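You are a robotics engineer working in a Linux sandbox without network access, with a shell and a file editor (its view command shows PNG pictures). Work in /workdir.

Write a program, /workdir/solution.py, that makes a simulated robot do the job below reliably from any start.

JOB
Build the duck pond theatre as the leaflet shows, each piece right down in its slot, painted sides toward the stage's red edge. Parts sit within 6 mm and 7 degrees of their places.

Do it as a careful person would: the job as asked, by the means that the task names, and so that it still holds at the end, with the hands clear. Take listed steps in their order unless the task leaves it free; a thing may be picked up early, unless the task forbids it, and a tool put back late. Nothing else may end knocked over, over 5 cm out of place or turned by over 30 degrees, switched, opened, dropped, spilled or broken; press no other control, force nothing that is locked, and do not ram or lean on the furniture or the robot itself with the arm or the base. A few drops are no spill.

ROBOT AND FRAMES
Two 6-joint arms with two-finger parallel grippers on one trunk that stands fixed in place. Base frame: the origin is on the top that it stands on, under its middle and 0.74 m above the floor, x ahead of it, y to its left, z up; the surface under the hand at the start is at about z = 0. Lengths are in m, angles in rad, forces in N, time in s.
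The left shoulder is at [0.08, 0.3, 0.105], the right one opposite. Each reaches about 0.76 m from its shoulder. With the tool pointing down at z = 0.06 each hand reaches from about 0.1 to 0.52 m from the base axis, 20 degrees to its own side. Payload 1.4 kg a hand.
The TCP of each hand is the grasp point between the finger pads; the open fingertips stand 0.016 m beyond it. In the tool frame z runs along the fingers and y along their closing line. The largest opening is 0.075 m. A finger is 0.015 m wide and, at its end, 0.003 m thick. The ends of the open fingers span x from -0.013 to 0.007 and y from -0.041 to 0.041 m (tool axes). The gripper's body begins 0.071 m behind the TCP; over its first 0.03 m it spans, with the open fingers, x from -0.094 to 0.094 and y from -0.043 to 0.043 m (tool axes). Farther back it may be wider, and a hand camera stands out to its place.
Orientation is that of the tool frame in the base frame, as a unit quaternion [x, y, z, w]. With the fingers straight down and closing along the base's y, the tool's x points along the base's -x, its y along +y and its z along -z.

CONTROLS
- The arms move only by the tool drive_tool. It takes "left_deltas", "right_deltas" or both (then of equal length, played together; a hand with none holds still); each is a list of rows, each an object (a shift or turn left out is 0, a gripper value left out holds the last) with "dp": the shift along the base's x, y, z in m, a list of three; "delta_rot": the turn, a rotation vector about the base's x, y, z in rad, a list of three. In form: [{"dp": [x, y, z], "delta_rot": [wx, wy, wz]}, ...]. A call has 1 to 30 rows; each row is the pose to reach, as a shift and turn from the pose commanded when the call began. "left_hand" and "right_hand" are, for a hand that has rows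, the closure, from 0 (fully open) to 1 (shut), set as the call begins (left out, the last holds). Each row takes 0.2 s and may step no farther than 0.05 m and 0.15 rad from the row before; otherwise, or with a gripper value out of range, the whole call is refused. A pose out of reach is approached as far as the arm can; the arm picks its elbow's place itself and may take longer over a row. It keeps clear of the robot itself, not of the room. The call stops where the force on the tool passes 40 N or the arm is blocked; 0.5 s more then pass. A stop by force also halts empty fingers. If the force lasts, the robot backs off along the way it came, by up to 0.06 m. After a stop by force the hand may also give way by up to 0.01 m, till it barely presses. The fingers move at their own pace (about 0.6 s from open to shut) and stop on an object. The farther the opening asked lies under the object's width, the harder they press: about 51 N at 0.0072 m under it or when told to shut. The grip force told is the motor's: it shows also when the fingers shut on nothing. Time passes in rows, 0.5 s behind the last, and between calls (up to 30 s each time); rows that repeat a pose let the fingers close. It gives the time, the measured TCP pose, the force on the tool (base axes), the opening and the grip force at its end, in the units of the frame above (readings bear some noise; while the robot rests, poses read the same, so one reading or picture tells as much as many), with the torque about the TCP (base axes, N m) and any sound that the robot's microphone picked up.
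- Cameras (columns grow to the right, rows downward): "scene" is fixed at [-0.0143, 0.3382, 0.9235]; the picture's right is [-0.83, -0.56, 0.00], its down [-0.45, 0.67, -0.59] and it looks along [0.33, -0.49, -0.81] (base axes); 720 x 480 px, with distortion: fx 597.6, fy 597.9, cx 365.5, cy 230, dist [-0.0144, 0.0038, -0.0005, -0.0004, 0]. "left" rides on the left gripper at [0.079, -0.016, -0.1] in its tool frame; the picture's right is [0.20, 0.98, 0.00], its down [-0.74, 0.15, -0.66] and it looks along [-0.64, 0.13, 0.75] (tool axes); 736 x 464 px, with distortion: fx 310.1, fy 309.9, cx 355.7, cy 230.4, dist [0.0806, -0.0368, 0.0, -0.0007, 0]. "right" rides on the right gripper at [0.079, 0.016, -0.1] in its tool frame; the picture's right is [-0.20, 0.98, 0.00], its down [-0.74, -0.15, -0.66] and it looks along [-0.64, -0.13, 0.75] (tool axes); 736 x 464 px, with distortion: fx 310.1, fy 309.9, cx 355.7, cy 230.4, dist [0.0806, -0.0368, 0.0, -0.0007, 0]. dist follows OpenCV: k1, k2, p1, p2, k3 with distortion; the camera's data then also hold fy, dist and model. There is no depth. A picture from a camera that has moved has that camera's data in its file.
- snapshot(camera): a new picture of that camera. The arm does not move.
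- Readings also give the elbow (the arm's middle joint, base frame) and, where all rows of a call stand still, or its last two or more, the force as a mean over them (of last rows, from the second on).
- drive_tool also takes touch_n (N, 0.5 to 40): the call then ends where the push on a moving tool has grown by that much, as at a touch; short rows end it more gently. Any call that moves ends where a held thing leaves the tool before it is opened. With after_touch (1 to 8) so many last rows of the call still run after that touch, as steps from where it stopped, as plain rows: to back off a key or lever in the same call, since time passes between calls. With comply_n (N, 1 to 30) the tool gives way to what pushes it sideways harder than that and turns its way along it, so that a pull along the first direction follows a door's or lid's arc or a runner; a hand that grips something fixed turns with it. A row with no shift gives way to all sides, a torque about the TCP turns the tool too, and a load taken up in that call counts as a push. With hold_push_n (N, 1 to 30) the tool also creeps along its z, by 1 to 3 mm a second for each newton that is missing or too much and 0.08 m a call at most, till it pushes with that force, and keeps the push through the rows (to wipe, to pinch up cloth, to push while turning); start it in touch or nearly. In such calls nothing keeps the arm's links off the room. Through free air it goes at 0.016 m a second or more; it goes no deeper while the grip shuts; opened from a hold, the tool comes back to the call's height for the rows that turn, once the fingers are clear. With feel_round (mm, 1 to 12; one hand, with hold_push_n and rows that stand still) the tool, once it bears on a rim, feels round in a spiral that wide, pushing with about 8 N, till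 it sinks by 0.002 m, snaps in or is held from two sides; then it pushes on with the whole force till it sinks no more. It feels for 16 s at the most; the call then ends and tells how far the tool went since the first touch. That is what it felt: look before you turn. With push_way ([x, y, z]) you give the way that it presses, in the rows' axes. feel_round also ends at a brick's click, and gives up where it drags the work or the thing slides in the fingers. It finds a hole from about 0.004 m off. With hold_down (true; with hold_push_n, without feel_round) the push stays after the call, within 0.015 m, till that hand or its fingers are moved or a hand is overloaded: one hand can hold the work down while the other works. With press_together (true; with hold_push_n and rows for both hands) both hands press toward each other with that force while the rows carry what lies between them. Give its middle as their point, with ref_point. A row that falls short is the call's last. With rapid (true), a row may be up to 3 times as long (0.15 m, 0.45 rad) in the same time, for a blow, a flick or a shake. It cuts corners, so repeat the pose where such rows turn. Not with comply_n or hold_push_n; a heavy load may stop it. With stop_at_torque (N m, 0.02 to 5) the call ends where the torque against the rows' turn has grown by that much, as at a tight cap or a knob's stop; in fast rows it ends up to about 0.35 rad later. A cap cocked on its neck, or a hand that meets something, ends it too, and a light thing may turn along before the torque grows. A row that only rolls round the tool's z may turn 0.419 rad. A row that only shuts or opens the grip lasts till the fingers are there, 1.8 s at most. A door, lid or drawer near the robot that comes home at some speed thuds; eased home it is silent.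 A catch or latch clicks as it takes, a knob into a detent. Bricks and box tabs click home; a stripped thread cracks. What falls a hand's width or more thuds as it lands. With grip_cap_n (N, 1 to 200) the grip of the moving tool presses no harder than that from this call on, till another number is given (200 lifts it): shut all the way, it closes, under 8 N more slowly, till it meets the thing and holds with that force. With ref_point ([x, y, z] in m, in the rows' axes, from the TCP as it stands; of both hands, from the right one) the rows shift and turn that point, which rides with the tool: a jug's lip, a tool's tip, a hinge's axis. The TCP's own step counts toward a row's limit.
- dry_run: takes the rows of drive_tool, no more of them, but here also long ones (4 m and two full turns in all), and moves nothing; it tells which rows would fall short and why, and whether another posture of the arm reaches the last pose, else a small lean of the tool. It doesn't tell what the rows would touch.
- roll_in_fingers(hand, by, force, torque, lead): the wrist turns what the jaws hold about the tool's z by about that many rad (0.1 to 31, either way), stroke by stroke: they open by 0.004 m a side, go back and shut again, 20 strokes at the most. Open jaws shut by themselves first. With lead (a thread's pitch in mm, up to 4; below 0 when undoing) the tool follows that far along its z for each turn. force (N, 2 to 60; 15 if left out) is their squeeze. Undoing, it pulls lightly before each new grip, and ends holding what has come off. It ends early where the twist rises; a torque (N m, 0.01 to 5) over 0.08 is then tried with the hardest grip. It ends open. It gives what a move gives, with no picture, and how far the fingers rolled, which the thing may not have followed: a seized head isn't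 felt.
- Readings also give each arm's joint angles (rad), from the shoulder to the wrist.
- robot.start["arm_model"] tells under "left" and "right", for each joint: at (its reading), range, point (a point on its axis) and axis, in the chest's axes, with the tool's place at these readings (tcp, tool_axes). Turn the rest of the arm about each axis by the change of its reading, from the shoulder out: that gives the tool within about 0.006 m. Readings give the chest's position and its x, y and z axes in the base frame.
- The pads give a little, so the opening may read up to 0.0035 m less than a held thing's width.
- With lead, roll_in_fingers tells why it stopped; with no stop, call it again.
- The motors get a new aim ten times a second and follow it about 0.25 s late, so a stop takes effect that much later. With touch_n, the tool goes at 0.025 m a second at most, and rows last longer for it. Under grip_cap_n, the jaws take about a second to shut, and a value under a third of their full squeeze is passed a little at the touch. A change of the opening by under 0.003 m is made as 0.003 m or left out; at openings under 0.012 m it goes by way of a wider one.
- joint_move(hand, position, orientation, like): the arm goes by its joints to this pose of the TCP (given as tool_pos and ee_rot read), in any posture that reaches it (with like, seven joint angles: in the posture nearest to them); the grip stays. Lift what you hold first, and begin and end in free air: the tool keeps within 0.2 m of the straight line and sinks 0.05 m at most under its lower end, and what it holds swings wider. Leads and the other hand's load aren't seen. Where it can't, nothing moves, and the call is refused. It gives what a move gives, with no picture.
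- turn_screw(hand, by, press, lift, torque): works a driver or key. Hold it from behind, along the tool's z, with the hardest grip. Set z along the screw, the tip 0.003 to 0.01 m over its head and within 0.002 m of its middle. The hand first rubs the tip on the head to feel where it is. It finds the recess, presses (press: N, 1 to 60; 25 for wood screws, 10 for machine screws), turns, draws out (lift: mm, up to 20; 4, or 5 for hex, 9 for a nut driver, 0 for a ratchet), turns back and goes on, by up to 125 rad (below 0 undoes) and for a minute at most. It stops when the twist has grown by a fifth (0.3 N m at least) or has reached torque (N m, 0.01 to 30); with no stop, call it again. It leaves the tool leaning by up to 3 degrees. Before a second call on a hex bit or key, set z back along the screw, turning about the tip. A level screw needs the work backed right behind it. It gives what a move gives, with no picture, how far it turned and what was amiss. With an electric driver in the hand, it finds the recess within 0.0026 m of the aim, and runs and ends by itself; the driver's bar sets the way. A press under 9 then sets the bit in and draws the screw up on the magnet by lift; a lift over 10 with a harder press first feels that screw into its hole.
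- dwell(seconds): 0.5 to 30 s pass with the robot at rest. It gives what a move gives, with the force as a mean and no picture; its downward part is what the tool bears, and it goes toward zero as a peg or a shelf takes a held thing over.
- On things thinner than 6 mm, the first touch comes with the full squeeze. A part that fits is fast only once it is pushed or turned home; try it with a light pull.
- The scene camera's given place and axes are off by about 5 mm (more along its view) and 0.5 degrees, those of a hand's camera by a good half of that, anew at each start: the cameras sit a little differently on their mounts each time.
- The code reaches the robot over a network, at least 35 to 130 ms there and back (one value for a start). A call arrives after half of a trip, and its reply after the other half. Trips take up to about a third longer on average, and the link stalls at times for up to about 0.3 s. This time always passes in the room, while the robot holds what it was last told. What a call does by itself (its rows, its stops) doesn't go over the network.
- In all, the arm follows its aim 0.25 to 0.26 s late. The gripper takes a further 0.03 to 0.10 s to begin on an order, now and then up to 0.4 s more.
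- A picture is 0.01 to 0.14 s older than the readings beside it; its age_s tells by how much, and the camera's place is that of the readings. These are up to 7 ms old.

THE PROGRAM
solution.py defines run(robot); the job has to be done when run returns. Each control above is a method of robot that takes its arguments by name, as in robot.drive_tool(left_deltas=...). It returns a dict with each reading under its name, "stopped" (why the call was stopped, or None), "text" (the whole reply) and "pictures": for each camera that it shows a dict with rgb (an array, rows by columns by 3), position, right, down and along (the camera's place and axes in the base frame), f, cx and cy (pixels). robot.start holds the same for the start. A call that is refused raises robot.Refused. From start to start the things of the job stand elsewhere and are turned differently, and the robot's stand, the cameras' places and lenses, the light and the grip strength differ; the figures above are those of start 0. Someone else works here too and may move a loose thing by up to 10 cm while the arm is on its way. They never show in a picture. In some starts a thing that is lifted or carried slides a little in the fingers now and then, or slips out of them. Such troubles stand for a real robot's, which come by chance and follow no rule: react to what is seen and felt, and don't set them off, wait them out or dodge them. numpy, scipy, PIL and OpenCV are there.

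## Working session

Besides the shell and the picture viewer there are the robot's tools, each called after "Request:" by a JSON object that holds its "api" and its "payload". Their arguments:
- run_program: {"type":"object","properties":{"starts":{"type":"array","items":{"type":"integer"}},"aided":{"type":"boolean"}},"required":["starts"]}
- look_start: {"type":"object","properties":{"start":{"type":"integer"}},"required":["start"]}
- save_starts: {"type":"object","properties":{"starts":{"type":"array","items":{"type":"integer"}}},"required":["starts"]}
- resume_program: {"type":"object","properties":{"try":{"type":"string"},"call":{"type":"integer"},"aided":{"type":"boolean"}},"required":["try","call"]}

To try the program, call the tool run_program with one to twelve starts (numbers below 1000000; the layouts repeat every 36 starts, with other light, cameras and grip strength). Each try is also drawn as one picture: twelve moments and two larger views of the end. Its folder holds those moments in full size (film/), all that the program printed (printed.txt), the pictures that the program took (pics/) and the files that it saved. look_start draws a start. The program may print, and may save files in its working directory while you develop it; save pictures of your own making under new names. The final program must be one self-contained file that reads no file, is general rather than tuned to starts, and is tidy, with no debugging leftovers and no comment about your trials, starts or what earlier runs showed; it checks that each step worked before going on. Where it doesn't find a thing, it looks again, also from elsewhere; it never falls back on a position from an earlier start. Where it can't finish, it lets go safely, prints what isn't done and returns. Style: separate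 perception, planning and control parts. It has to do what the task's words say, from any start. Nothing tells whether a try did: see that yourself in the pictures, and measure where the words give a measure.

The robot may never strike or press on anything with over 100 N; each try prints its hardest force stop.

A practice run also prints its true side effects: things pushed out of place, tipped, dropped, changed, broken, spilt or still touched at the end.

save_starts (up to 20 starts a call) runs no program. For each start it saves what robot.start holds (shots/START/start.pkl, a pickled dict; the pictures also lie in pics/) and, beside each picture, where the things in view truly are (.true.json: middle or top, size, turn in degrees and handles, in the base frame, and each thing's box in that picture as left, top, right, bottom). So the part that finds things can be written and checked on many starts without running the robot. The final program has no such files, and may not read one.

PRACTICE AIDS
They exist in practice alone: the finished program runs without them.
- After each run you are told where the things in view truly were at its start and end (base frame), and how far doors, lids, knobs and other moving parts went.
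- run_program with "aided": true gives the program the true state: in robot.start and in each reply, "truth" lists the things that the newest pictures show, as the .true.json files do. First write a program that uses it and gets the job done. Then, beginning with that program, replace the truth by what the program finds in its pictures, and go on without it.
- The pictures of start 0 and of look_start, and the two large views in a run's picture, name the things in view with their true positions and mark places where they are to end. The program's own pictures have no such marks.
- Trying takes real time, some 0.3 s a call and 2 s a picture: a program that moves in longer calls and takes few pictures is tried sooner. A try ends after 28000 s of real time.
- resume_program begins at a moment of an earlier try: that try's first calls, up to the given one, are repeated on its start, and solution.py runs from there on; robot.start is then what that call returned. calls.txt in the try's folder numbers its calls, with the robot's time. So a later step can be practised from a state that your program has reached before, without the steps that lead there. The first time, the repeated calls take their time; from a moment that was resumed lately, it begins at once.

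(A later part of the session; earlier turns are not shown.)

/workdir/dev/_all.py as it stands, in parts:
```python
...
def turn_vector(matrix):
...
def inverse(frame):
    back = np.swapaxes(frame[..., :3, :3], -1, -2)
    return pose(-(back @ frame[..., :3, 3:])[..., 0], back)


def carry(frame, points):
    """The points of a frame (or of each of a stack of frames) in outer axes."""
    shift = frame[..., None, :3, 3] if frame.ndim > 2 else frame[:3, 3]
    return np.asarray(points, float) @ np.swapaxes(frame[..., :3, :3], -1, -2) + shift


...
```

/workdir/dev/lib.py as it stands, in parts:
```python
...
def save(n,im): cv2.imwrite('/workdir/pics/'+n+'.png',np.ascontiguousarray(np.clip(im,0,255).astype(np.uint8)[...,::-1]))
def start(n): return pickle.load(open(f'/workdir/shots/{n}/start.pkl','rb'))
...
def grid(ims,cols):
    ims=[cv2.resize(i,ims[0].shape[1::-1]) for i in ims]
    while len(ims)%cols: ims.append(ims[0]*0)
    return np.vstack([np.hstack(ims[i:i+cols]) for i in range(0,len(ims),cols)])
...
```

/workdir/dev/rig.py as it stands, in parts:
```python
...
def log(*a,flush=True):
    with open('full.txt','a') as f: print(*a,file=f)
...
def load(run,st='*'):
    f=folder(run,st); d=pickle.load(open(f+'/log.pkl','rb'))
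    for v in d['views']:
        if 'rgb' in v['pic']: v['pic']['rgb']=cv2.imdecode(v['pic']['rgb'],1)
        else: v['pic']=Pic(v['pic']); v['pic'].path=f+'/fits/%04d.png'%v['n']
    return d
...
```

```bash
cd /workdir; cat dev/crop.py dev/show.py dev/ed.py; python3 dev/crop.py 17.10819 "second duckling" 348 350 353 359 362 370 374 373 && echo ok
```

```text
"""crop.py RUN.START piece N... : raw and overlay, zoomed on a piece"""
import sys; sys.path.insert(0,'/workdir/dev')
from rig import *
def crops(run,st,name,ns,sc=None):
    d=load(run,st); w=World(); out=[]
    for n in ns:
        v=[x for x in d['views'] if x['n']==n]; v=[x for x in v if name in x['targets']][-1:] or v[-1:]; v=v[0]
        view=View(v['pic']); view.pose=v['pose']; view.camera=v['camera']
        for k,p in w.pieces.items(): p.pose=v['pieces'][k]
        w.stage.pose=v['stage']; p=w.stage if name=='stage' else w.pieces[name]
        scene=[w.board,w.stage,*w.pieces.values()]
        for h in HANDS: scene+=finger_bodies(v['tools'][h],v['gaps'][h])
        e=Edges(view,p,scene,2.0); e.search(3); e.weigh(1.0)
        px=view.project(e.points()); c=(px.min(0)+px.max(0))/2; r=max(np.ptp(px,axis=0).max()/2+8,20); s=420/(2*r)
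        M=np.array([[s,0,210-s*c[0]],[0,s,210-s*c[1]]])
        im=np.clip(cv2.warpAffine(view.image,M,(420,420),flags=cv2.INTER_CUBIC),0,255).astype(np.uint8); ov=im.copy()
        for q,k in zip(px@M[:,:2].T+M[:,2],e.misses): cv2.circle(ov,tuple(np.round(q*16).astype(int)),22,(0,0,255) if k<1 else (255,0,0),-1,cv2.LINE_AA,4)
        im,ov=im[::-1,::-1].copy(),ov[::-1,::-1].copy(); cv2.putText(im,'%d %s x%.1f'%(n,v['camera'],s),(5,18),0,0.55,(255,0,255),2)
        out.append(np.vstack([im,ov]))
    return out
if __name__=='__main__':
    run,_,st=sys.argv[1].partition('.'); save('a',grid(crops(int(run),st or '*',sys.argv[2],map(int,sys.argv[3:])),min(4,len(sys.argv)-3)))
import sys,glob,cv2,numpy as np
run,_,st=sys.argv[1].partition('.'); d=sorted(glob.glob('/workdir/runs/%03d_start%s'%(int(run),st or '*')))[0]; cols=int(sys.argv[2]); ims=[]
for n in sys.argv[3:]: ims.append(cv2.resize(cv2.imread(d+'/fits/%04d.jpg'%int(n)),(1472,928)))
while len(ims)%cols: ims.append(ims[0]*0)
im=np.vstack([np.hstack(ims[i:i+cols]) for i in range(0,len(ims),cols)]); f=min(1,1700/im.shape[1])
cv2.imwrite('/workdir/pics/a.png',cv2.resize(im,None,fx=f,fy=f,interpolation=cv2.INTER_AREA))
def sub(f,a,b,new):
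    f='/workdir/src/'+f; s=open(f).read(); i=s.index(a); j=s.index(b,i+1) if b else len(s); open(f,'w').write(s[:i]+new+s[j:])
def rep(f,a,b):
    f='/workdir/src/'+f; s=open(f).read(); assert s.count(a)==1,(s.count(a),a); open(f,'w').write(s.replace(a,b))
ok
```

View /workdir/pics/a.png

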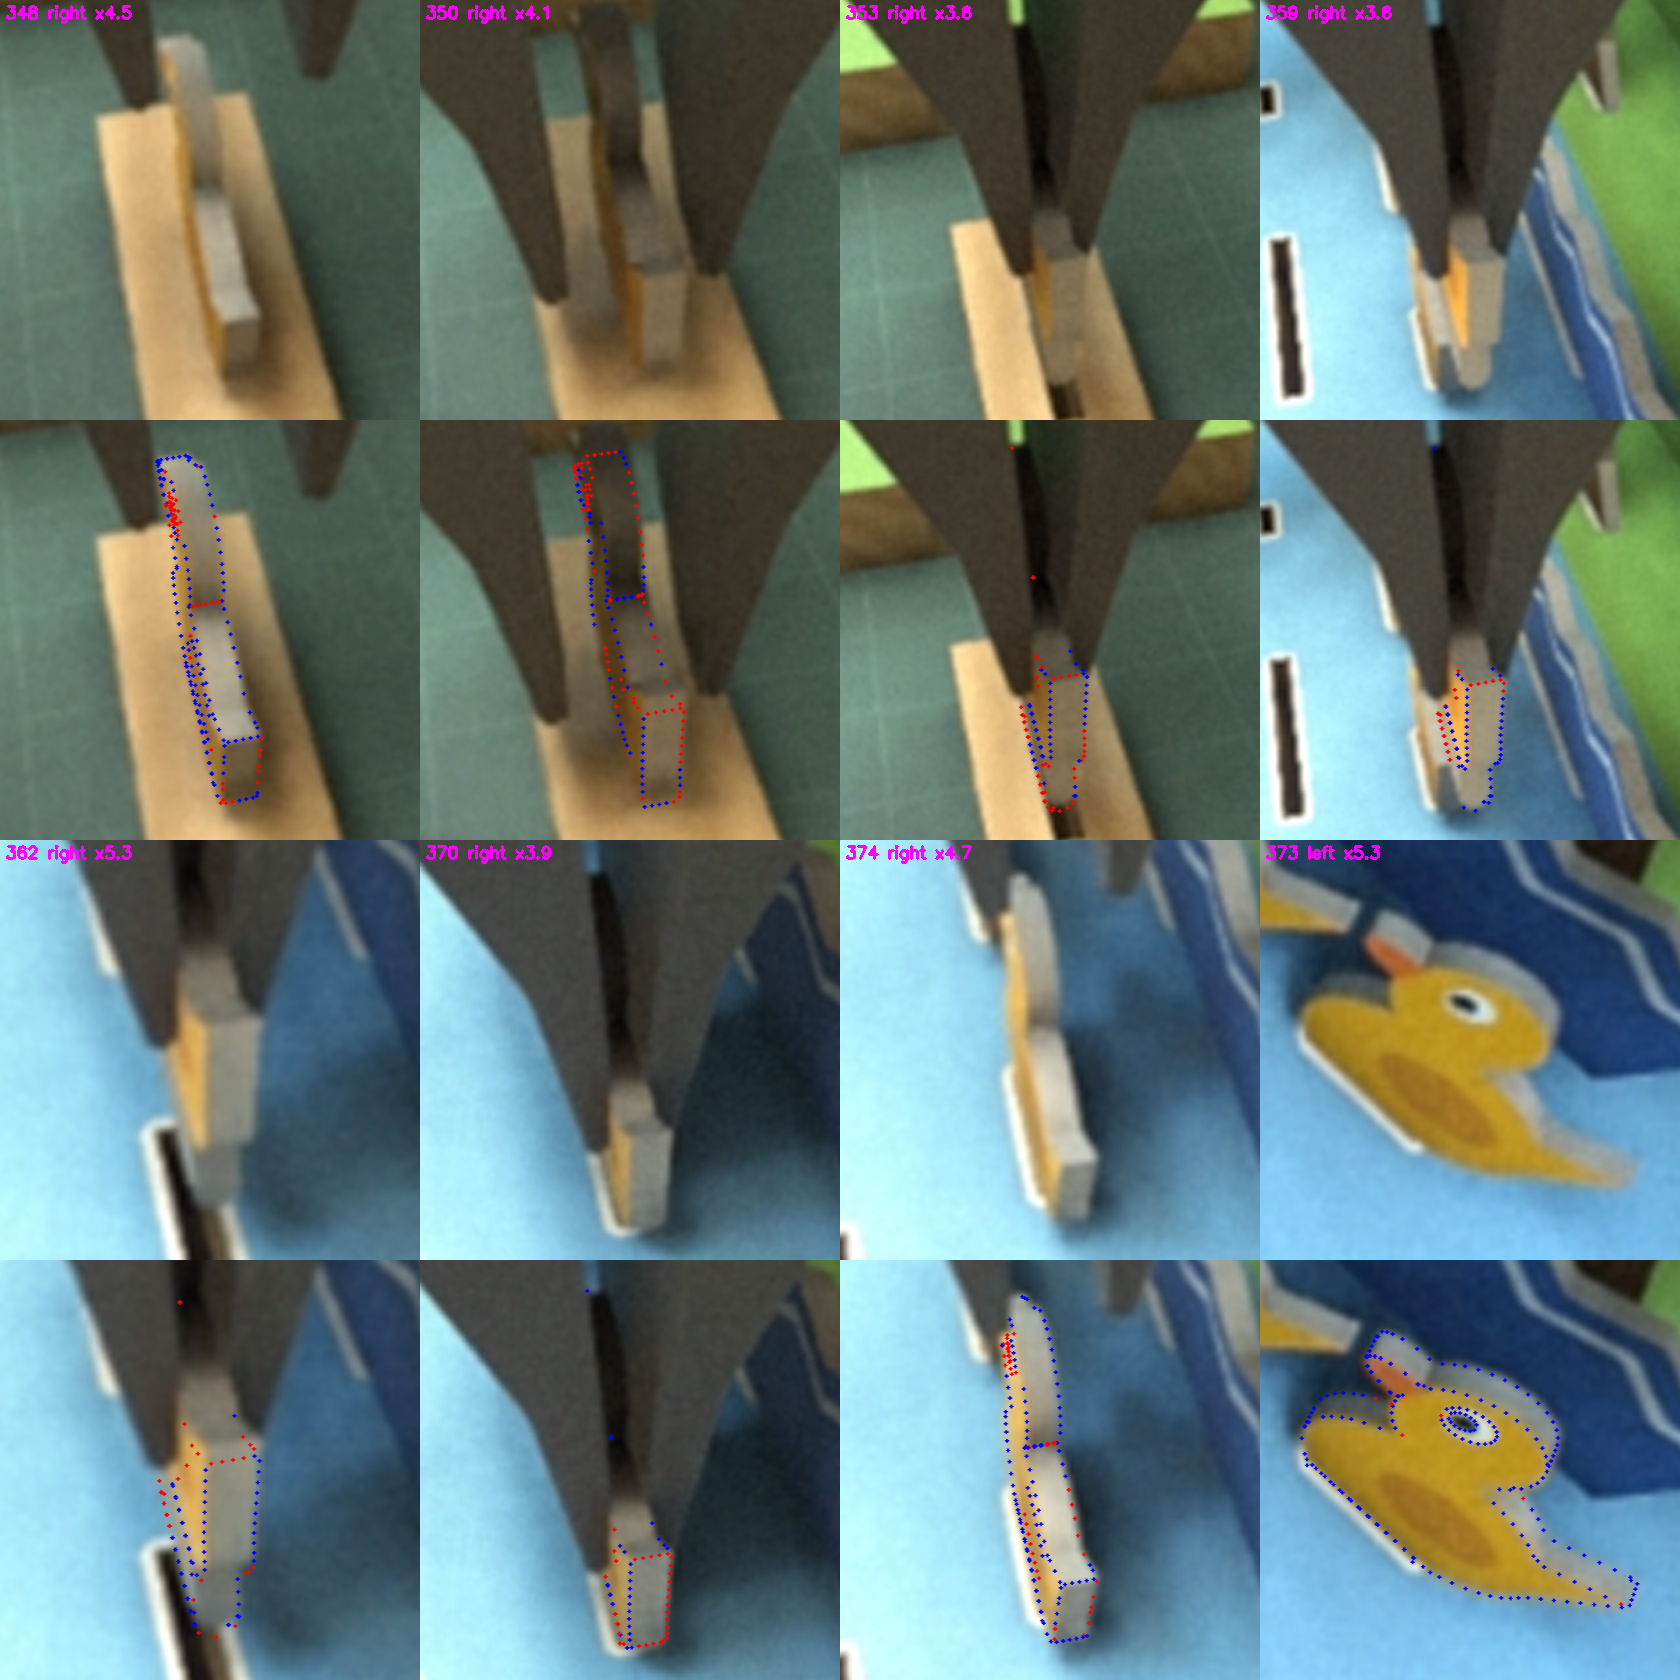

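```bash
cd /workdir; cat > dev/t60.py <<'E'
import sys; sys.path.insert(0,'/workdir/dev')
from rig import *
for f in sorted(glob.glob('/workdir/runs/01[4-7]_start*')):
    try: d=pickle.load(open(f+'/log.pkl','rb'))
    except Exception: continue
    seq={}
    for v in d['views']:
        for k,c in v['carriers'].items():
            if c in HANDS and v['tools']:
                g=inverse(v['tools'][c])@v['pieces'][k]
                seq.setdefault((k,c),{})[v['n']]=g
    out=[]
    for (k,c),s in seq.items():
        ns=sorted(s); g0=s[ns[0]]; p0=carry(inverse(g0),PINCH)
        ch=[(n,np.linalg.norm(carry(s[n],p0)-PINCH)*1000,turn_vector(s[n][:3,:3]@g0[:3,:3].T)[1]*1000) for n in ns]
        n,a,b=max(ch,key=lambda x:x[1]/3+abs(x[2])/50)
        if a>3 or abs(b)>50: out.append('%s@%d(%.1f,%.0f;end %.1f,%.0f)'%(k[:8],n,a,b,ch[-1][1],ch[-1][2]))
    print(f[-16:],*out)
E
python3 dev/t60.py
```

```text
/runs/014_start1
/runs/014_start8
/runs/014_start9
/runs/015_start0 sky@39(4.2,2;end 1.4,8) hill@954(2.9,71;end 0.6,74)
/runs/015_start1 hill@143(4.3,-19;end 4.3,-19) cherry t@199(4.4,34;end 3.7,29) right pi@463(3.2,3;end 0.3,2) arch@495(4.0,-7;end 2.8,-8)
runs/015_start11
/runs/015_start2 sky@65(6.3,-24;end 6.2,-21) hill@140(3.6,-9;end 3.4,-11) apple tr@161(12.6,2;end 5.2,4) cherry t@200(3.5,9;end 1.6,7)
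/runs/015_start3 hill@700(12.1,236;end 11.5,222) hill@169(5.6,-0;end 4.2,20)
/runs/015_start7 sun@302(11.9,-114;end 0.5,6) second d@601(7.4,-30;end 7.4,-30)
/runs/015_start8 sky@59(6.0,1;end 6.0,1) hill@241(3.3,8;end 3.2,-4)
/runs/016_start0 hill@124(3.5,1;end 2.5,0)
runs/016_start11 hill@142(3.4,-9;end 1.1,1) cherry t@223(4.3,12;end 1.1,2) long wav@268(2.4,-73;end 2.0,-76) left pil@508(3.7,10;end 2.4,3) right pi@556(1.4,75;end 1.4,75)
runs/016_start12 sun@80(3.1,133;end 1.6,16) apple tr@181(3.4,8;end 0.6,2) arch@613(5.1,-26;end 3.0,-4)
/runs/016_start2 hill@127(3.4,-6;end 3.2,-7) cherry t@200(3.6,41;end 2.4,39) first du@306(1.1,-64;end 1.1,-64) arch@543(3.7,-9;end 2.0,-8)
/runs/016_start3 sun@96(3.1,-62;end 2.8,-65) hill@136(4.6,-12;end 4.4,-12) mother d@291(3.3,-18;end 1.9,-40) first du@321(1.5,-82;end 1.4,-2) second d@374(3.2,-45;end 1.5,63) right pi@660(13.1,-531;end 11.6,-530) arch@603(3.9,-23;end 3.4,-26)
/runs/016_start4 sun@79(4.3,-3;end 0.7,-8) arch@534(4.4,-3;end 1.3,-2)
/runs/016_start5 right pi@564(3.0,7;end 1.0,2) arch@606(22.3,109;end 2.8,-10)
/runs/016_start8
/017_start108020 hill@217(3.2,-46;end 3.2,-46) long wav@342(1.5,-62;end 1.1,-62) first du@432(6.9,37;end 0.7,-29) second d@538(4.4,-61;end 3.9,-43) left pil@674(8.6,-16;end 7.1,-24) arch@761(4.4,-16;end 1.7,-3)
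s/017_start10819 hill@132(3.9,-3;end 3.2,-5) second d@366(2.4,-79;end 0.7,-54) arch@573(6.7,-7;end 3.8,-13)
ns/017_start1094 long wav@236(4.3,-33;end 4.1,-33) mother d@281(1.3,59;end 0.2,50) second d@361(2.0,108;end 2.0,108) arch@557(3.6,-9;end 2.3,-8)
uns/017_start121 hill@122(3.2,-0;end 1.8,-4) long wav@236(3.3,-47;end 2.9,-42) first du@320(4.6,73;end 4.5,59) second d@349(2.3,76;end 2.5,71) arch@558(5.1,-8;end 4.0,-15)
/017_start180028 sky@43(3.3,-1;end 0.8,1) hill@139(3.9,34;end 1.9,18) first du@342(5.3,38;end 0.2,7) short wa@480(4.0,-44;end 1.4,3) arch@584(3.5,-11;end 2.0,-6)
s/017_start18026 apple tr@188(7.5,28;end 7.5,26) right pi@522(4.2,2;end 4.2,2) arch@569(3.5,18;end 1.7,21)
ns/017_start1825 hill@137(3.8,-4;end 2.8,-6) cherry t@226(5.4,74;end 3.9,79) arch@594(3.2,-18;end 3.0,-13)
uns/017_start203
/017_start360033 sun@80(2.6,-72;end 1.4,-14) hill@127(3.5,-12;end 1.6,-13) arch@564(5.0,-7;end 2.4,-8)
runs/017_start37 sky@112(6.8,-52;end 6.6,-53) hill@177(4.0,-19;end 2.9,-20) first du@378(7.0,24;end 7.0,24) right pi@589(6.1,-7;end 0.4,0) arch@646(5.1,-8;end 3.9,-5)
/017_start720021 hill@131(3.1,4;end 1.1,6) hill@159(3.3,-7;end 3.3,-7) cherry t@231(4.1,25;end 1.6,21)
runs/017_start94 cherry t@208(3.2,33;end 2.4,32) mother d@282(3.5,0;end 1.0,-4) arch@559(3.9,-11;end 2.2,-5)
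```

```bash
cd /workdir; ls runs/017_start94; grep -v " look " runs/017_start108020/full.txt | awk '/first duckling/{f=1} f{print; n++} n>75{exit}' | grep -v settle | cut -c1-150 | head -60
```

```text
calls.txt
film
film.png
fits
full.txt
log.pkl
pics
printed.txt
solution.py
state
== [392] first duckling t=848 cpu=146
  [392] grasp first duckling right [ 0.  0. -1.] [ 0.  -5.8 13.3]
Trying again: the first duckling is not where it was
== [395] first duckling t=856 cpu=147
  [395] grasp first duckling right [ 0.  0. -1.] [ 0.  -5.8 13.3]
  [401] shut [ 0.   1.1 -1.2 -5.3 -4.9  3.7] 0.0034
  [403] grip [ 1.   0.  -1.3 -0.  -5.3  0. ]
== [403] first duckling t=871 cpu=151
  [408] jolted first duckling
  [410] jolted first duckling
  [411] jolted first duckling
  [413] jolted first duckling
  [415] jolted first duckling
  [417] jolted first duckling
  [417] lined [ 0.5  0.5  1.1 27.  10.1  0.4] 3 [-0.3 -0.2 -1.  -3.5  3.9 -0.1]
  [418] plunged [0.1 0.  7.  0.1 0.  6.7] 0
  [421] sunk [-0.1  0.1  0.4 -0.2  0.1  0.2] False 0.004287323052004114
Trying again: the first duckling is not down in its seat
== [421] first duckling t=911 cpu=160
  [429] jolted first duckling
  [434] jolted first duckling
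  [434] lined [-0.6  0.2 -0.8 -4.3 17.5 -2.5] 1 [-0.3 -0.3 -1.  -3.6  3.9 -0.1]
  [435] plunged [-0.1  0.5  6.9 -0.1  0.5  7.1] 0
  [438] sunk [0.1 0.1 0.3 0.1 0.1 0.5] False 0.0012761643388406866
Trying again: the first duckling is not down in its seat
== [438] first duckling t=949 cpu=167
  [448] jolted first duckling
  [449] jolted first duckling
  [451] lined [ 0.4  0.6  0.8  9.9  1.5 -3.6] 1 [-0.3 -0.2 -1.  -3.5  3.9 -0.1]
  [452] plunged [-0.7  0.2  8.5 -0.8  0.2  8.5] 0
  [455] sunk [-0.1 -0.6  3.8 -0.1 -0.6  3.8] False -0.0036808631970779884
Trying again: the first duckling is not down in its seat
== [455] first duckling t=986 cpu=173
  [466] jolted first duckling
  [470] jolted first duckling
  [474] lined [ 0.  -0.4  0.6  6.2 11.3  5.5] 4 [-0.3 -0.2 -1.  -3.6  3.9 -0.1]
  [475] plunged [-0.7 -0.9  8.9 -0.6 -0.9  8.9] 0
  [477] jolted first duckling
  [478] jolted first duckling
  [478] sunk [-0.9 -2.1 11.4 -0.9 -2.1 11.6] True -0.009770668769222751
Trying again: the first duckling is not down in its seat
== [478] first duckling t=1036 cpu=182
  [489] jolted first duckling
  [491] jolted first duckling
  [495] jolted first duckling
  [497] jolted first duckling
  [499] lined [-0.2  0.3 -0.2 21.1  9.6 -3.5] 5 [-0.3 -0.2 -1.  -3.5  4.  -0.1]
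  [500] plunged [-0.6 -0.   7.4 -0.7 -0.   7.2] 0
  [503] sunk [-0.1  0.3  0.8 -0.1  0.3  0.4] True 0.002891660302415583
  [507] left [-0.  -0.4 -0.1 -0.  -0.4  0. ] True 0.004784731126135386
  [510] survey sky:True/2 sun:True/-6 apple tr:True/61 cherry t:True/-0 first du:True/3
== [510] second duckling t=1109 cpu=196
  [510] grasp second duckling right [ 0.   0.2 -1. ] [ 0.   1.2 16.3]
  [519] shut [  0.2   0.    1.   -3.6 -10.1   1.7] 0.0036
```

```bash
cd /workdir; grep -E "look (39[3-5]|40[5-9]|41[01]|42[01]|477|478) " runs/017_start108020/full.txt | cut -c1-90;  python3 dev/crop.py 17.108020 "first duckling" 395 407 410 420 421 437 477 478 && echo ok
```

```text
    look 395 right b:803/0.94 stage:106/0.99 first:82/0.46 [ 1.4 -1.2 0.5 -4.2 -3.9 -5.5] 
    look 395 right b:803/0.94 stage:106/0.99 first:84/0.53 J:first [ 1.4 -1.2 0.5 -4.2 -3.
    look 395 right b:803/0.94 stage:106/0.97 first:79/0.68 J:first [ 1.5 -1.2 0.5 -4.2 -3.
    look 395 right b:803/0.94 stage:106/0.97 [ 1.5 -1.2 0.5 -4.2 -3.8 -5.4] [ 0.1 0.1 0.  
    look 407 left b:464/0.99 stage:597/0.96 first:87/0.82 [ 0.5 0.4 0.3 -2.5 -0.  0.6] [ 0
    look 407 left b:464/0.99 stage:597/0.96 first:89/0.81 J:first [ 0.5 0.4 0.3 -2.5 -0.  
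    look 408 right b:76/1.00 stage:646/0.80 first:28/0.51 [-0.  0.5 -0.2 2.7 1.  0.2] [-0.
    look 408 right b:76/1.00 stage:646/0.80 first:27/0.73 J:first [-0.1 0.4 -0.2 2.7 0.8 0
    look 410 left b:400/1.00 stage:536/0.96 first:46/0.64 [-0.1 0.1 -0.1 1.1 1.7 0.4] [ 0.
    look 410 left b:400/0.99 stage:536/0.96 first:46/0.68 J:first [-0.1 0.1 -0.1 1.1 1.7 0
    look 410 left b:400/0.99 stage:536/0.96 first:46/0.71 J:first [-0.1 0.1 -0.1 1.1 1.7 0
    look 411 right b:84/1.00 stage:621/0.78 first:28/0.45 [-0.4 -0.1 0.4 -0.7 2.2 0.6] [-0
    look 411 right b:84/1.00 stage:622/0.78 first:28/0.52 J:first [-0.5 -0.1 0.4 -1.  2.1 
    look 411 right b:83/1.00 stage:621/0.78 first:28/0.39 J:first [-0.5 -0.1 0.4 -1.  2.1 
    look 411 right b:84/1.00 stage:621/0.78 [-0.5 -0.1 0.4 -0.9 2.1 0.7] [-0.2 0.  0.  0.4
    look 420 left b:377/0.99 stage:510/0.98 first:17/0.98 [-0.2 0. -0.  0.7 0.9 -0.1] [ 0.
    look 421 right b:80/1.00 stage:553/0.73 first:13/0.70 [-0. -0.1 -0.2 -0.5 1.9 2. ] [-0
    look 477 left b:677/0.99 stage:681/0.88 first:52/0.81 [-0.1 -0.2 0.1 -0.3 -0.2 -0.5] [
    look 477 left b:677/0.99 stage:681/0.89 first:47/0.94 J:first [-0.1 -0.2 0.1 -0.3 -0.2
    look 478 right b:82/1.00 stage:564/0.83 first:30/0.58 [-0.1 -0.2 0.4 -1.4 -0.9 -1.6] [
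    look 478 right b:82/1.00 stage:562/0.83 first:25/0.74 J:first [-0.1 -0.2 0.4 -1.6 -0.9
ok
```

View /workdir/pics/a.png

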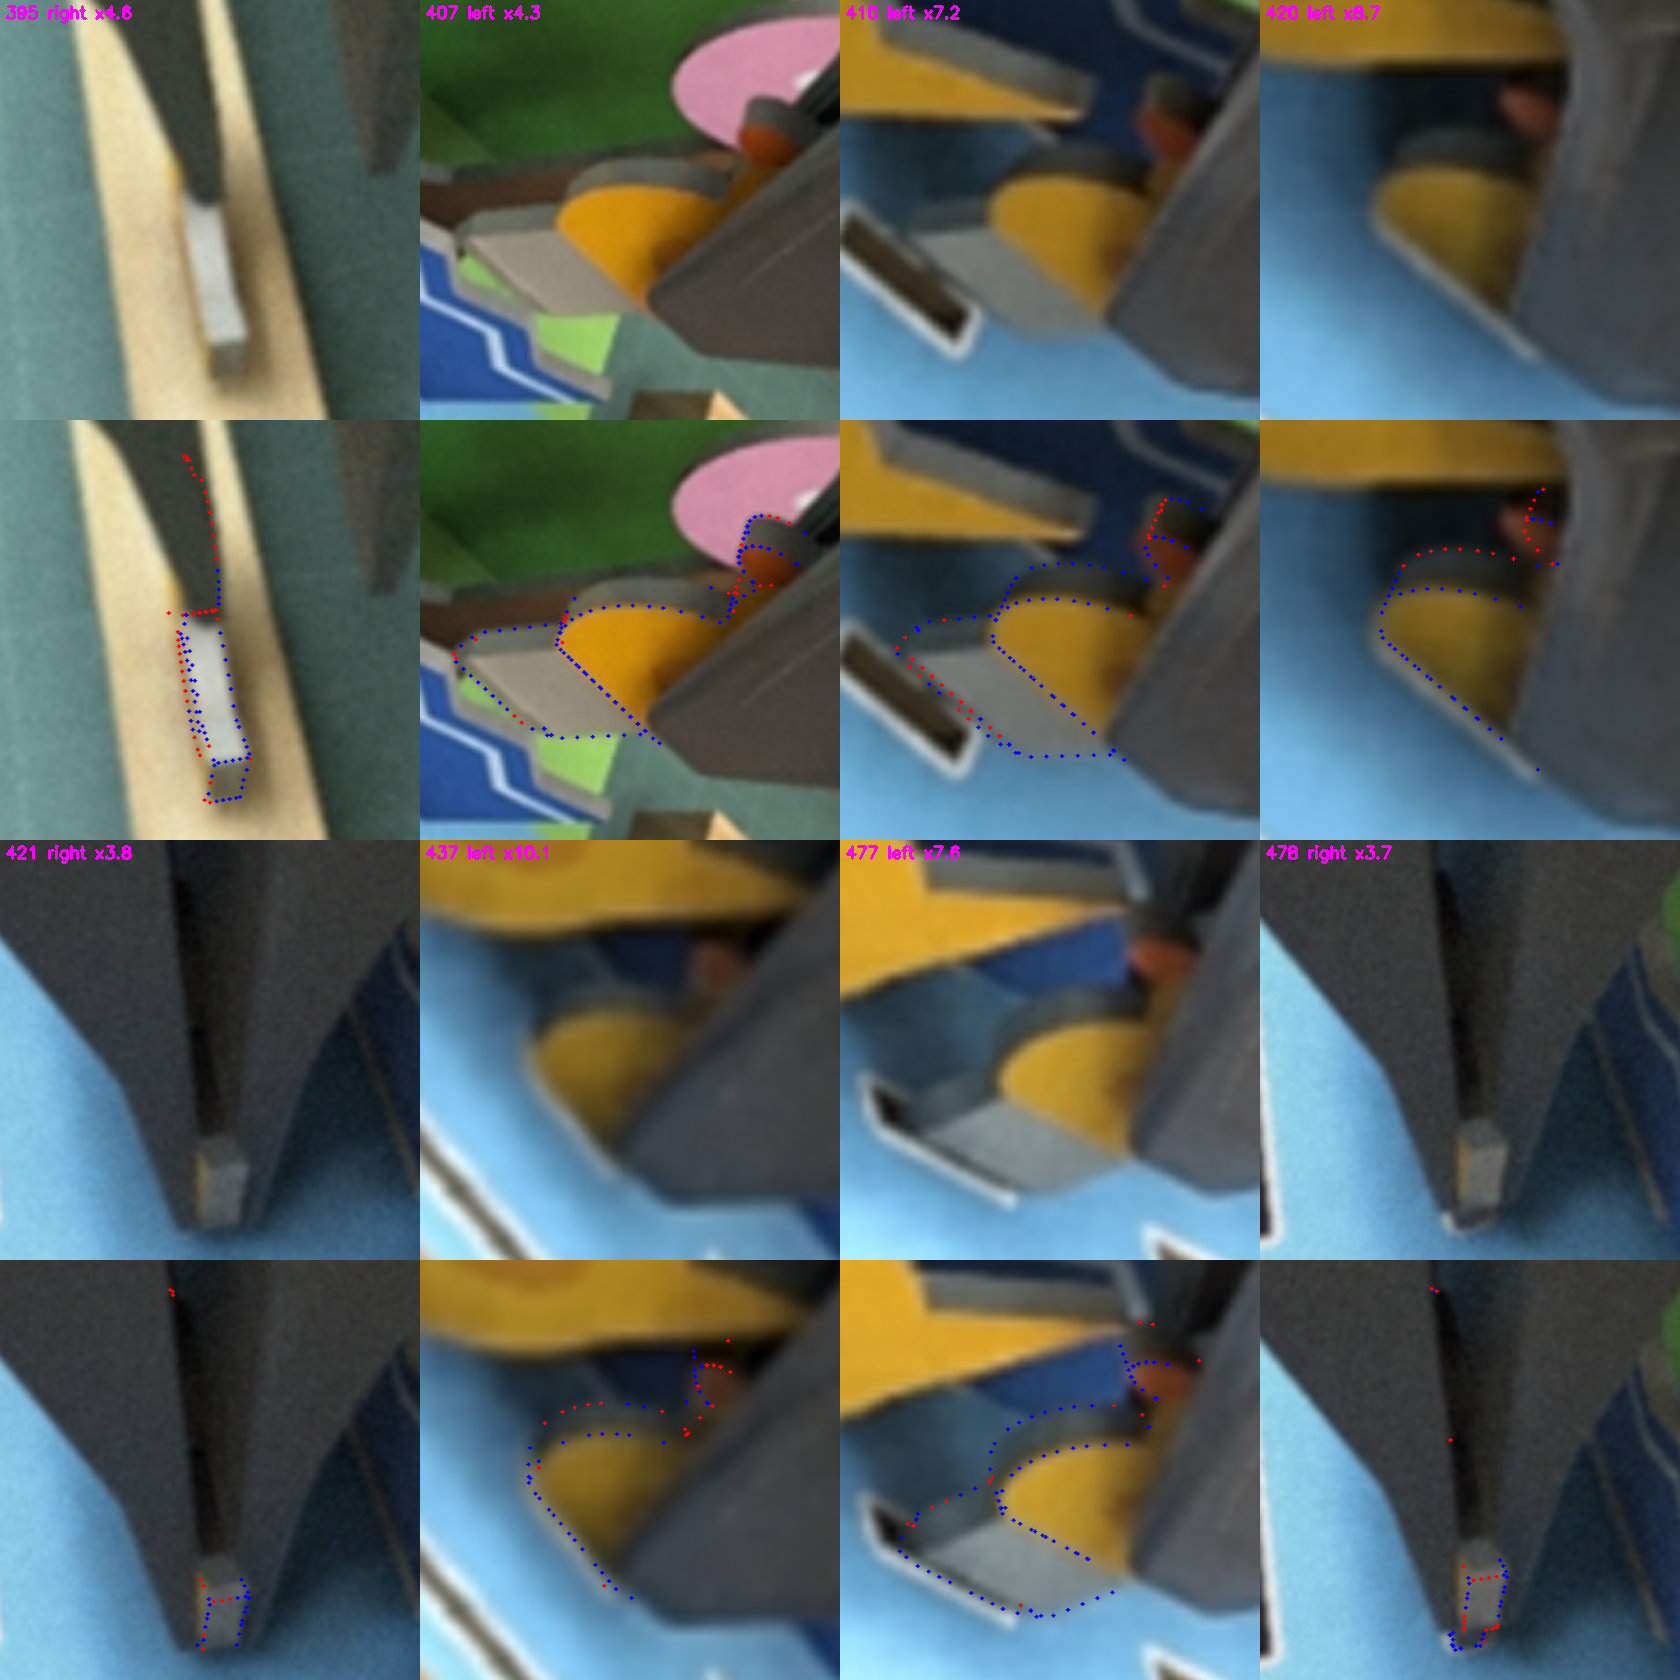

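Request:
{"api": "save_starts", "payload": {"starts": [42,46,51,52,78,82,87,88,53,54,360006,360010,360015,360016]}}

```text
shots/42: start.pkl, pics/000_scene.true.json, pics/000_right.true.json, pics/000_left.true.json
start 46: the simulator could not run this start; take another
shots/51: start.pkl, pics/000_scene.true.json, pics/000_right.true.json, pics/000_left.true.json
shots/52: start.pkl, pics/000_scene.true.json, pics/000_right.true.json, pics/000_left.true.json
shots/78: start.pkl, pics/000_scene.true.json, pics/000_right.true.json, pics/000_left.true.json
shots/82: start.pkl, pics/000_scene.true.json, pics/000_right.true.json, pics/000_left.true.json
shots/87: start.pkl, pics/000_scene.true.json, pics/000_right.true.json, pics/000_left.true.json
shots/88: start.pkl, pics/000_scene.true.json, pics/000_right.true.json, pics/000_left.true.json
shots/53: start.pkl, pics/000_scene.true.json, pics/000_right.true.json, pics/000_left.true.json
start 54: the simulator could not run this start; take another
shots/360006: start.pkl, pics/000_scene.true.json, pics/000_right.true.json, pics/000_left.true.json
shots/360010: start.pkl, pics/000_scene.true.json, pics/000_right.true.json, pics/000_left.true.json
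shots/360015: start.pkl, pics/000_scene.true.json, pics/000_right.true.json, pics/000_left.true.json
shots/360016: start.pkl, pics/000_scene.true.json, pics/000_right.true.json, pics/000_left.true.json
```

```bash
cd /workdir; python3 - <<'E'
import json,glob,os
for n in [6,42,78,360006,10,82,360010,15,51,87,360015,16,52,88,360016,53]:
    T=json.load(open(f'shots/{n}/pics/000_scene.true.json'))['things']
    a=[t for t in T if 'arch' in t['name']]; s=[t for t in T if t['name']=='stage' or 'stage' in t['name']]
    print(n,[{k:v for k,v in t.items() if k not in('box','name','size')} for t in a],[t.get('centre',t.get('top')) for t in s])
print([t['name'] for t in T])
E
```

```text
6 [{'centre': [0.548, -0.073, 0.02], 'yaw': 91.0, 'tilt': 0, 'foot_top_z': [0.0, 0.039]}] []
42 [{'centre': [0.548, -0.073, 0.02], 'yaw': 91.0, 'tilt': 0, 'foot_top_z': [0.0, 0.039]}] []
78 [{'centre': [0.548, -0.073, 0.02], 'yaw': 91.0, 'tilt': 0, 'foot_top_z': [0.0, 0.039]}] []
360006 [{'centre': [0.548, -0.073, 0.02], 'yaw': 91.0, 'tilt': 0, 'foot_top_z': [0.0, 0.039]}] [[0.327, -0.11, 0.019]]
10 [{'centre': [0.554, -0.284, 0.01], 'yaw': 90.0, 'tilt': 79, 'foot_top_z': [0.0, 0.02]}] []
82 [{'centre': [0.554, -0.284, 0.01], 'yaw': 90.0, 'tilt': 79, 'foot_top_z': [0.0, 0.02]}] []
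360010 [{'centre': [0.554, -0.284, 0.01], 'yaw': 90.0, 'tilt': 79, 'foot_top_z': [0.0, 0.02]}] []
15 [{'centre': [0.498, -0.288, 0.02], 'yaw': -92.0, 'tilt': 0, 'foot_top_z': [0.0, 0.039]}] []
51 [{'centre': [0.498, -0.288, 0.02], 'yaw': -92.0, 'tilt': 0, 'foot_top_z': [0.0, 0.039]}] []
87 [{'centre': [0.498, -0.288, 0.02], 'yaw': -92.0, 'tilt': 0, 'foot_top_z': [0.0, 0.039]}] []
360015 [{'centre': [0.498, -0.288, 0.02], 'yaw': -92.0, 'tilt': 0, 'foot_top_z': [0.0, 0.039]}] []
16 [{'centre': [0.471, -0.176, 0.029], 'yaw': -88.0, 'tilt': 0, 'foot_top_z': [0.009, 0.048]}] []
52 [{'centre': [0.471, -0.176, 0.029], 'yaw': -88.0, 'tilt': 0, 'foot_top_z': [0.009, 0.048]}] []
88 [{'centre': [0.471, -0.176, 0.029], 'yaw': -88.0, 'tilt': 0, 'foot_top_z': [0.009, 0.048]}] []
360016 [{'centre': [0.471, -0.176, 0.029], 'yaw': -88.0, 'tilt': 0, 'foot_top_z': [0.009, 0.048]}] []
53 [{'centre': [0.439, -0.11, 0.029], 'yaw': -90.0, 'tilt': 0, 'foot_top_z': [0.009, 0.048]}] [[0.277, -0.11, 0.019]]
['sky flat', 'hill flat', 'apple tree', 'cherry tree', 'long wave strip', 'mother duck', 'duckling', 'duckling', 'short wave strip', 'reed clump', 'reed clump', 'card sun', 'curtain pillar', 'curtain pillar', 'star arch', 'theatre stage']
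```

```bash
cd /workdir; python3 - <<'E'
import sys; sys.path.insert(0,'dev')
from lib import *
ims=[]
for n in (6,10,15,16):
    st=start(n); im=st['pictures']['scene']['rgb']
    ims.append(cv2.resize(im[:330,100:560],None,fx=1.8,fy=1.8,interpolation=cv2.INTER_CUBIC))
save('a',grid(ims,2))
E
echo ok
```

```text
ok
```

View /workdir/pics/a.png

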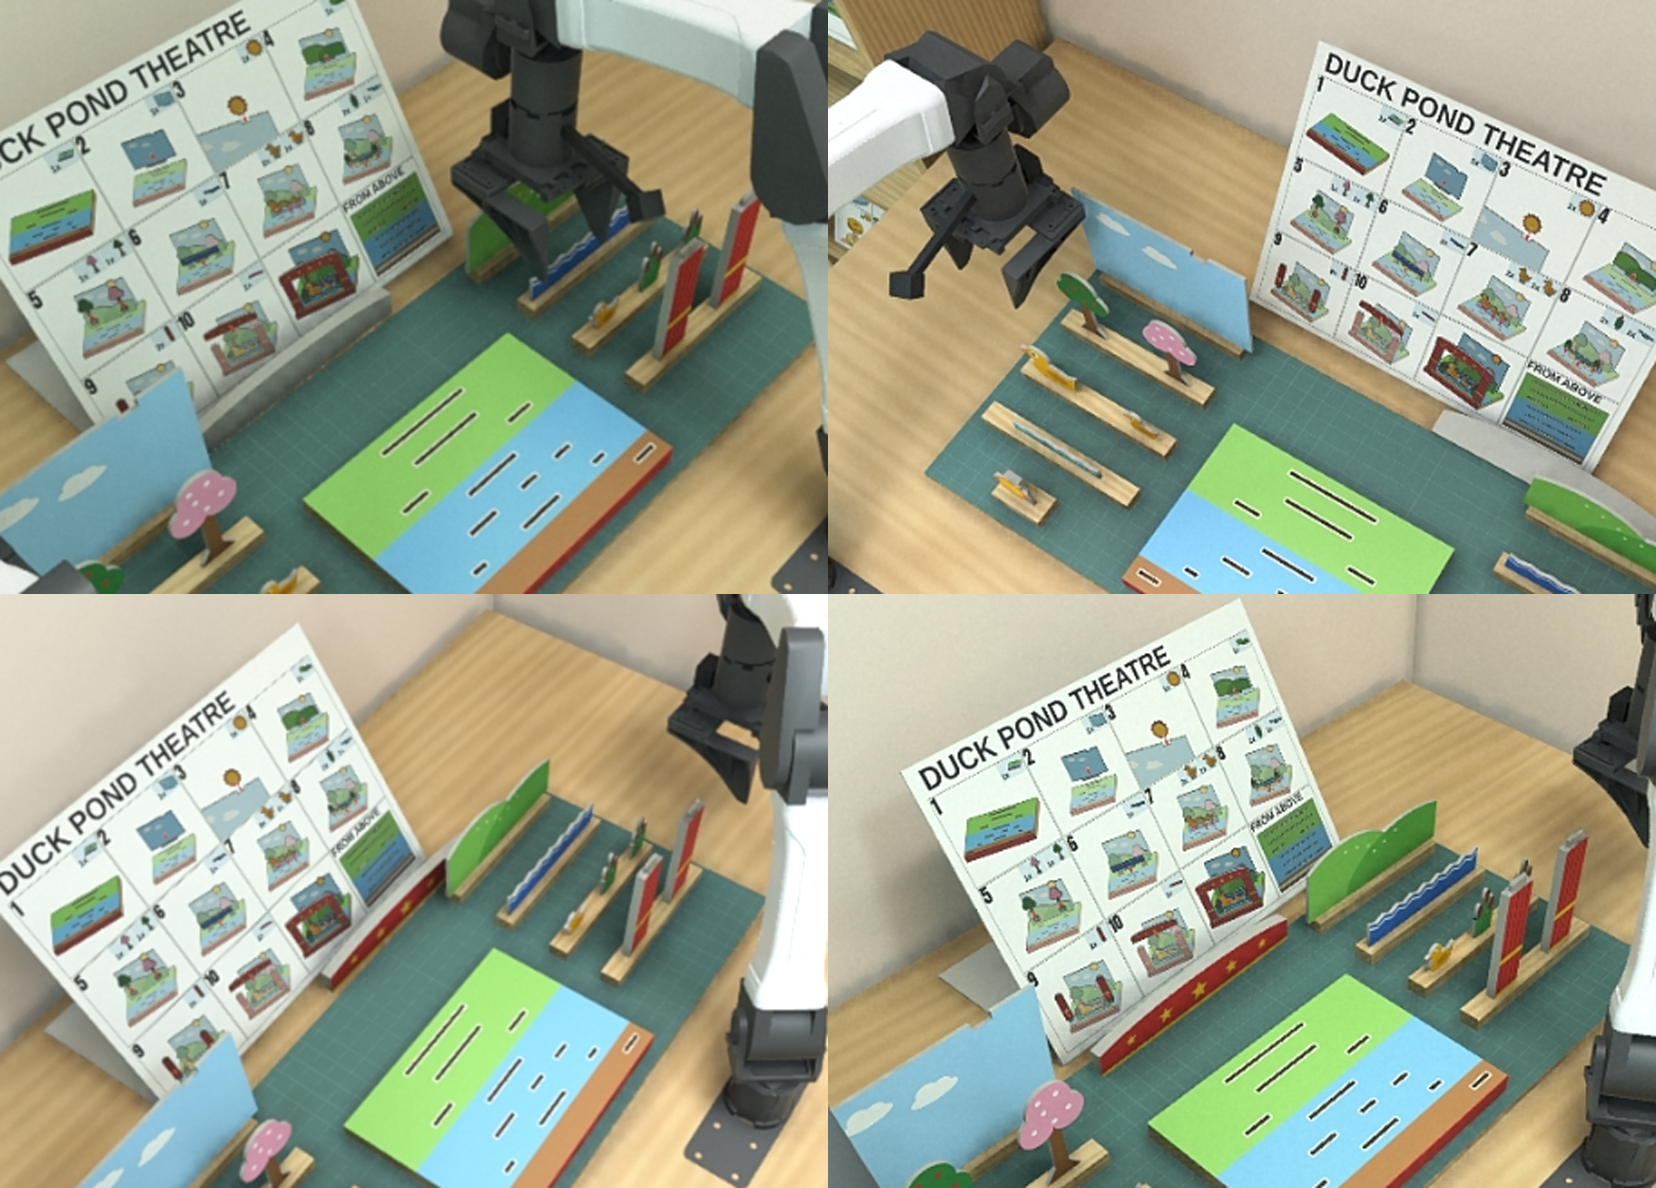

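```bash
cd /workdir; for x in 108020:242 108020:324 720021:295 121:204 1825:55 180028:615; do s=${x%:*}; n=${x#*:}; grep -E "look $n " runs/017_start$s/full.txt | head -1 | cut -c1-100; done; python3 - <<'E'
import cv2,numpy as np
ims=[cv2.resize(cv2.imread('/workdir/runs/017_start%d/fits/%04d.jpg'%x),(840,530),interpolation=cv2.INTER_AREA) for x in ((108020,242),(108020,324),(720021,295),(121,204),(1825,55),(180028,615))]
cv2.imwrite('/workdir/pics/a.png',np.vstack([np.hstack(ims[i:i+2]) for i in (0,2,4)]))
E
```

```text
    look 242 left b:101/0.43 stage:544/0.90 apple:186/0.94 [-0.2 -0.2 0.4 -1.1 -2.7 -0.8] [ 0.  0.  
    look 324 right b:105/0.32 stage:697/0.85 long :265/0.94 [-0. -0.1 0.3 -0.5 -0.8 -0.3] [ 0.  0. -
    look 295 left b:55/0.02 stage:575/0.73 mothe:137/0.84 [ 0.2 -0.7 0. -2.3 -2.4 -2.4] [-0.  0.  0.
    look 204 right b:116/0.50 stage:612/0.90 cherr:128/0.86 [ 0.  0. -0.4 -1.  0.6 -0.1] [ 0.1 -0.  
    look 55 right b:21/0.52 stage:0/0.00 sky:170/0.90 [ 0.  0.  0.1 0.2 -0.1 -0. ] [-0. -0. 0. 0. 0.
    look 615 right b:322/0.94 stage:460/0.53 [-0.4 0.1 -0.6 7.2 0. -1.9] [-0.  0.1 0.  0.1 -0.  0.3]
```

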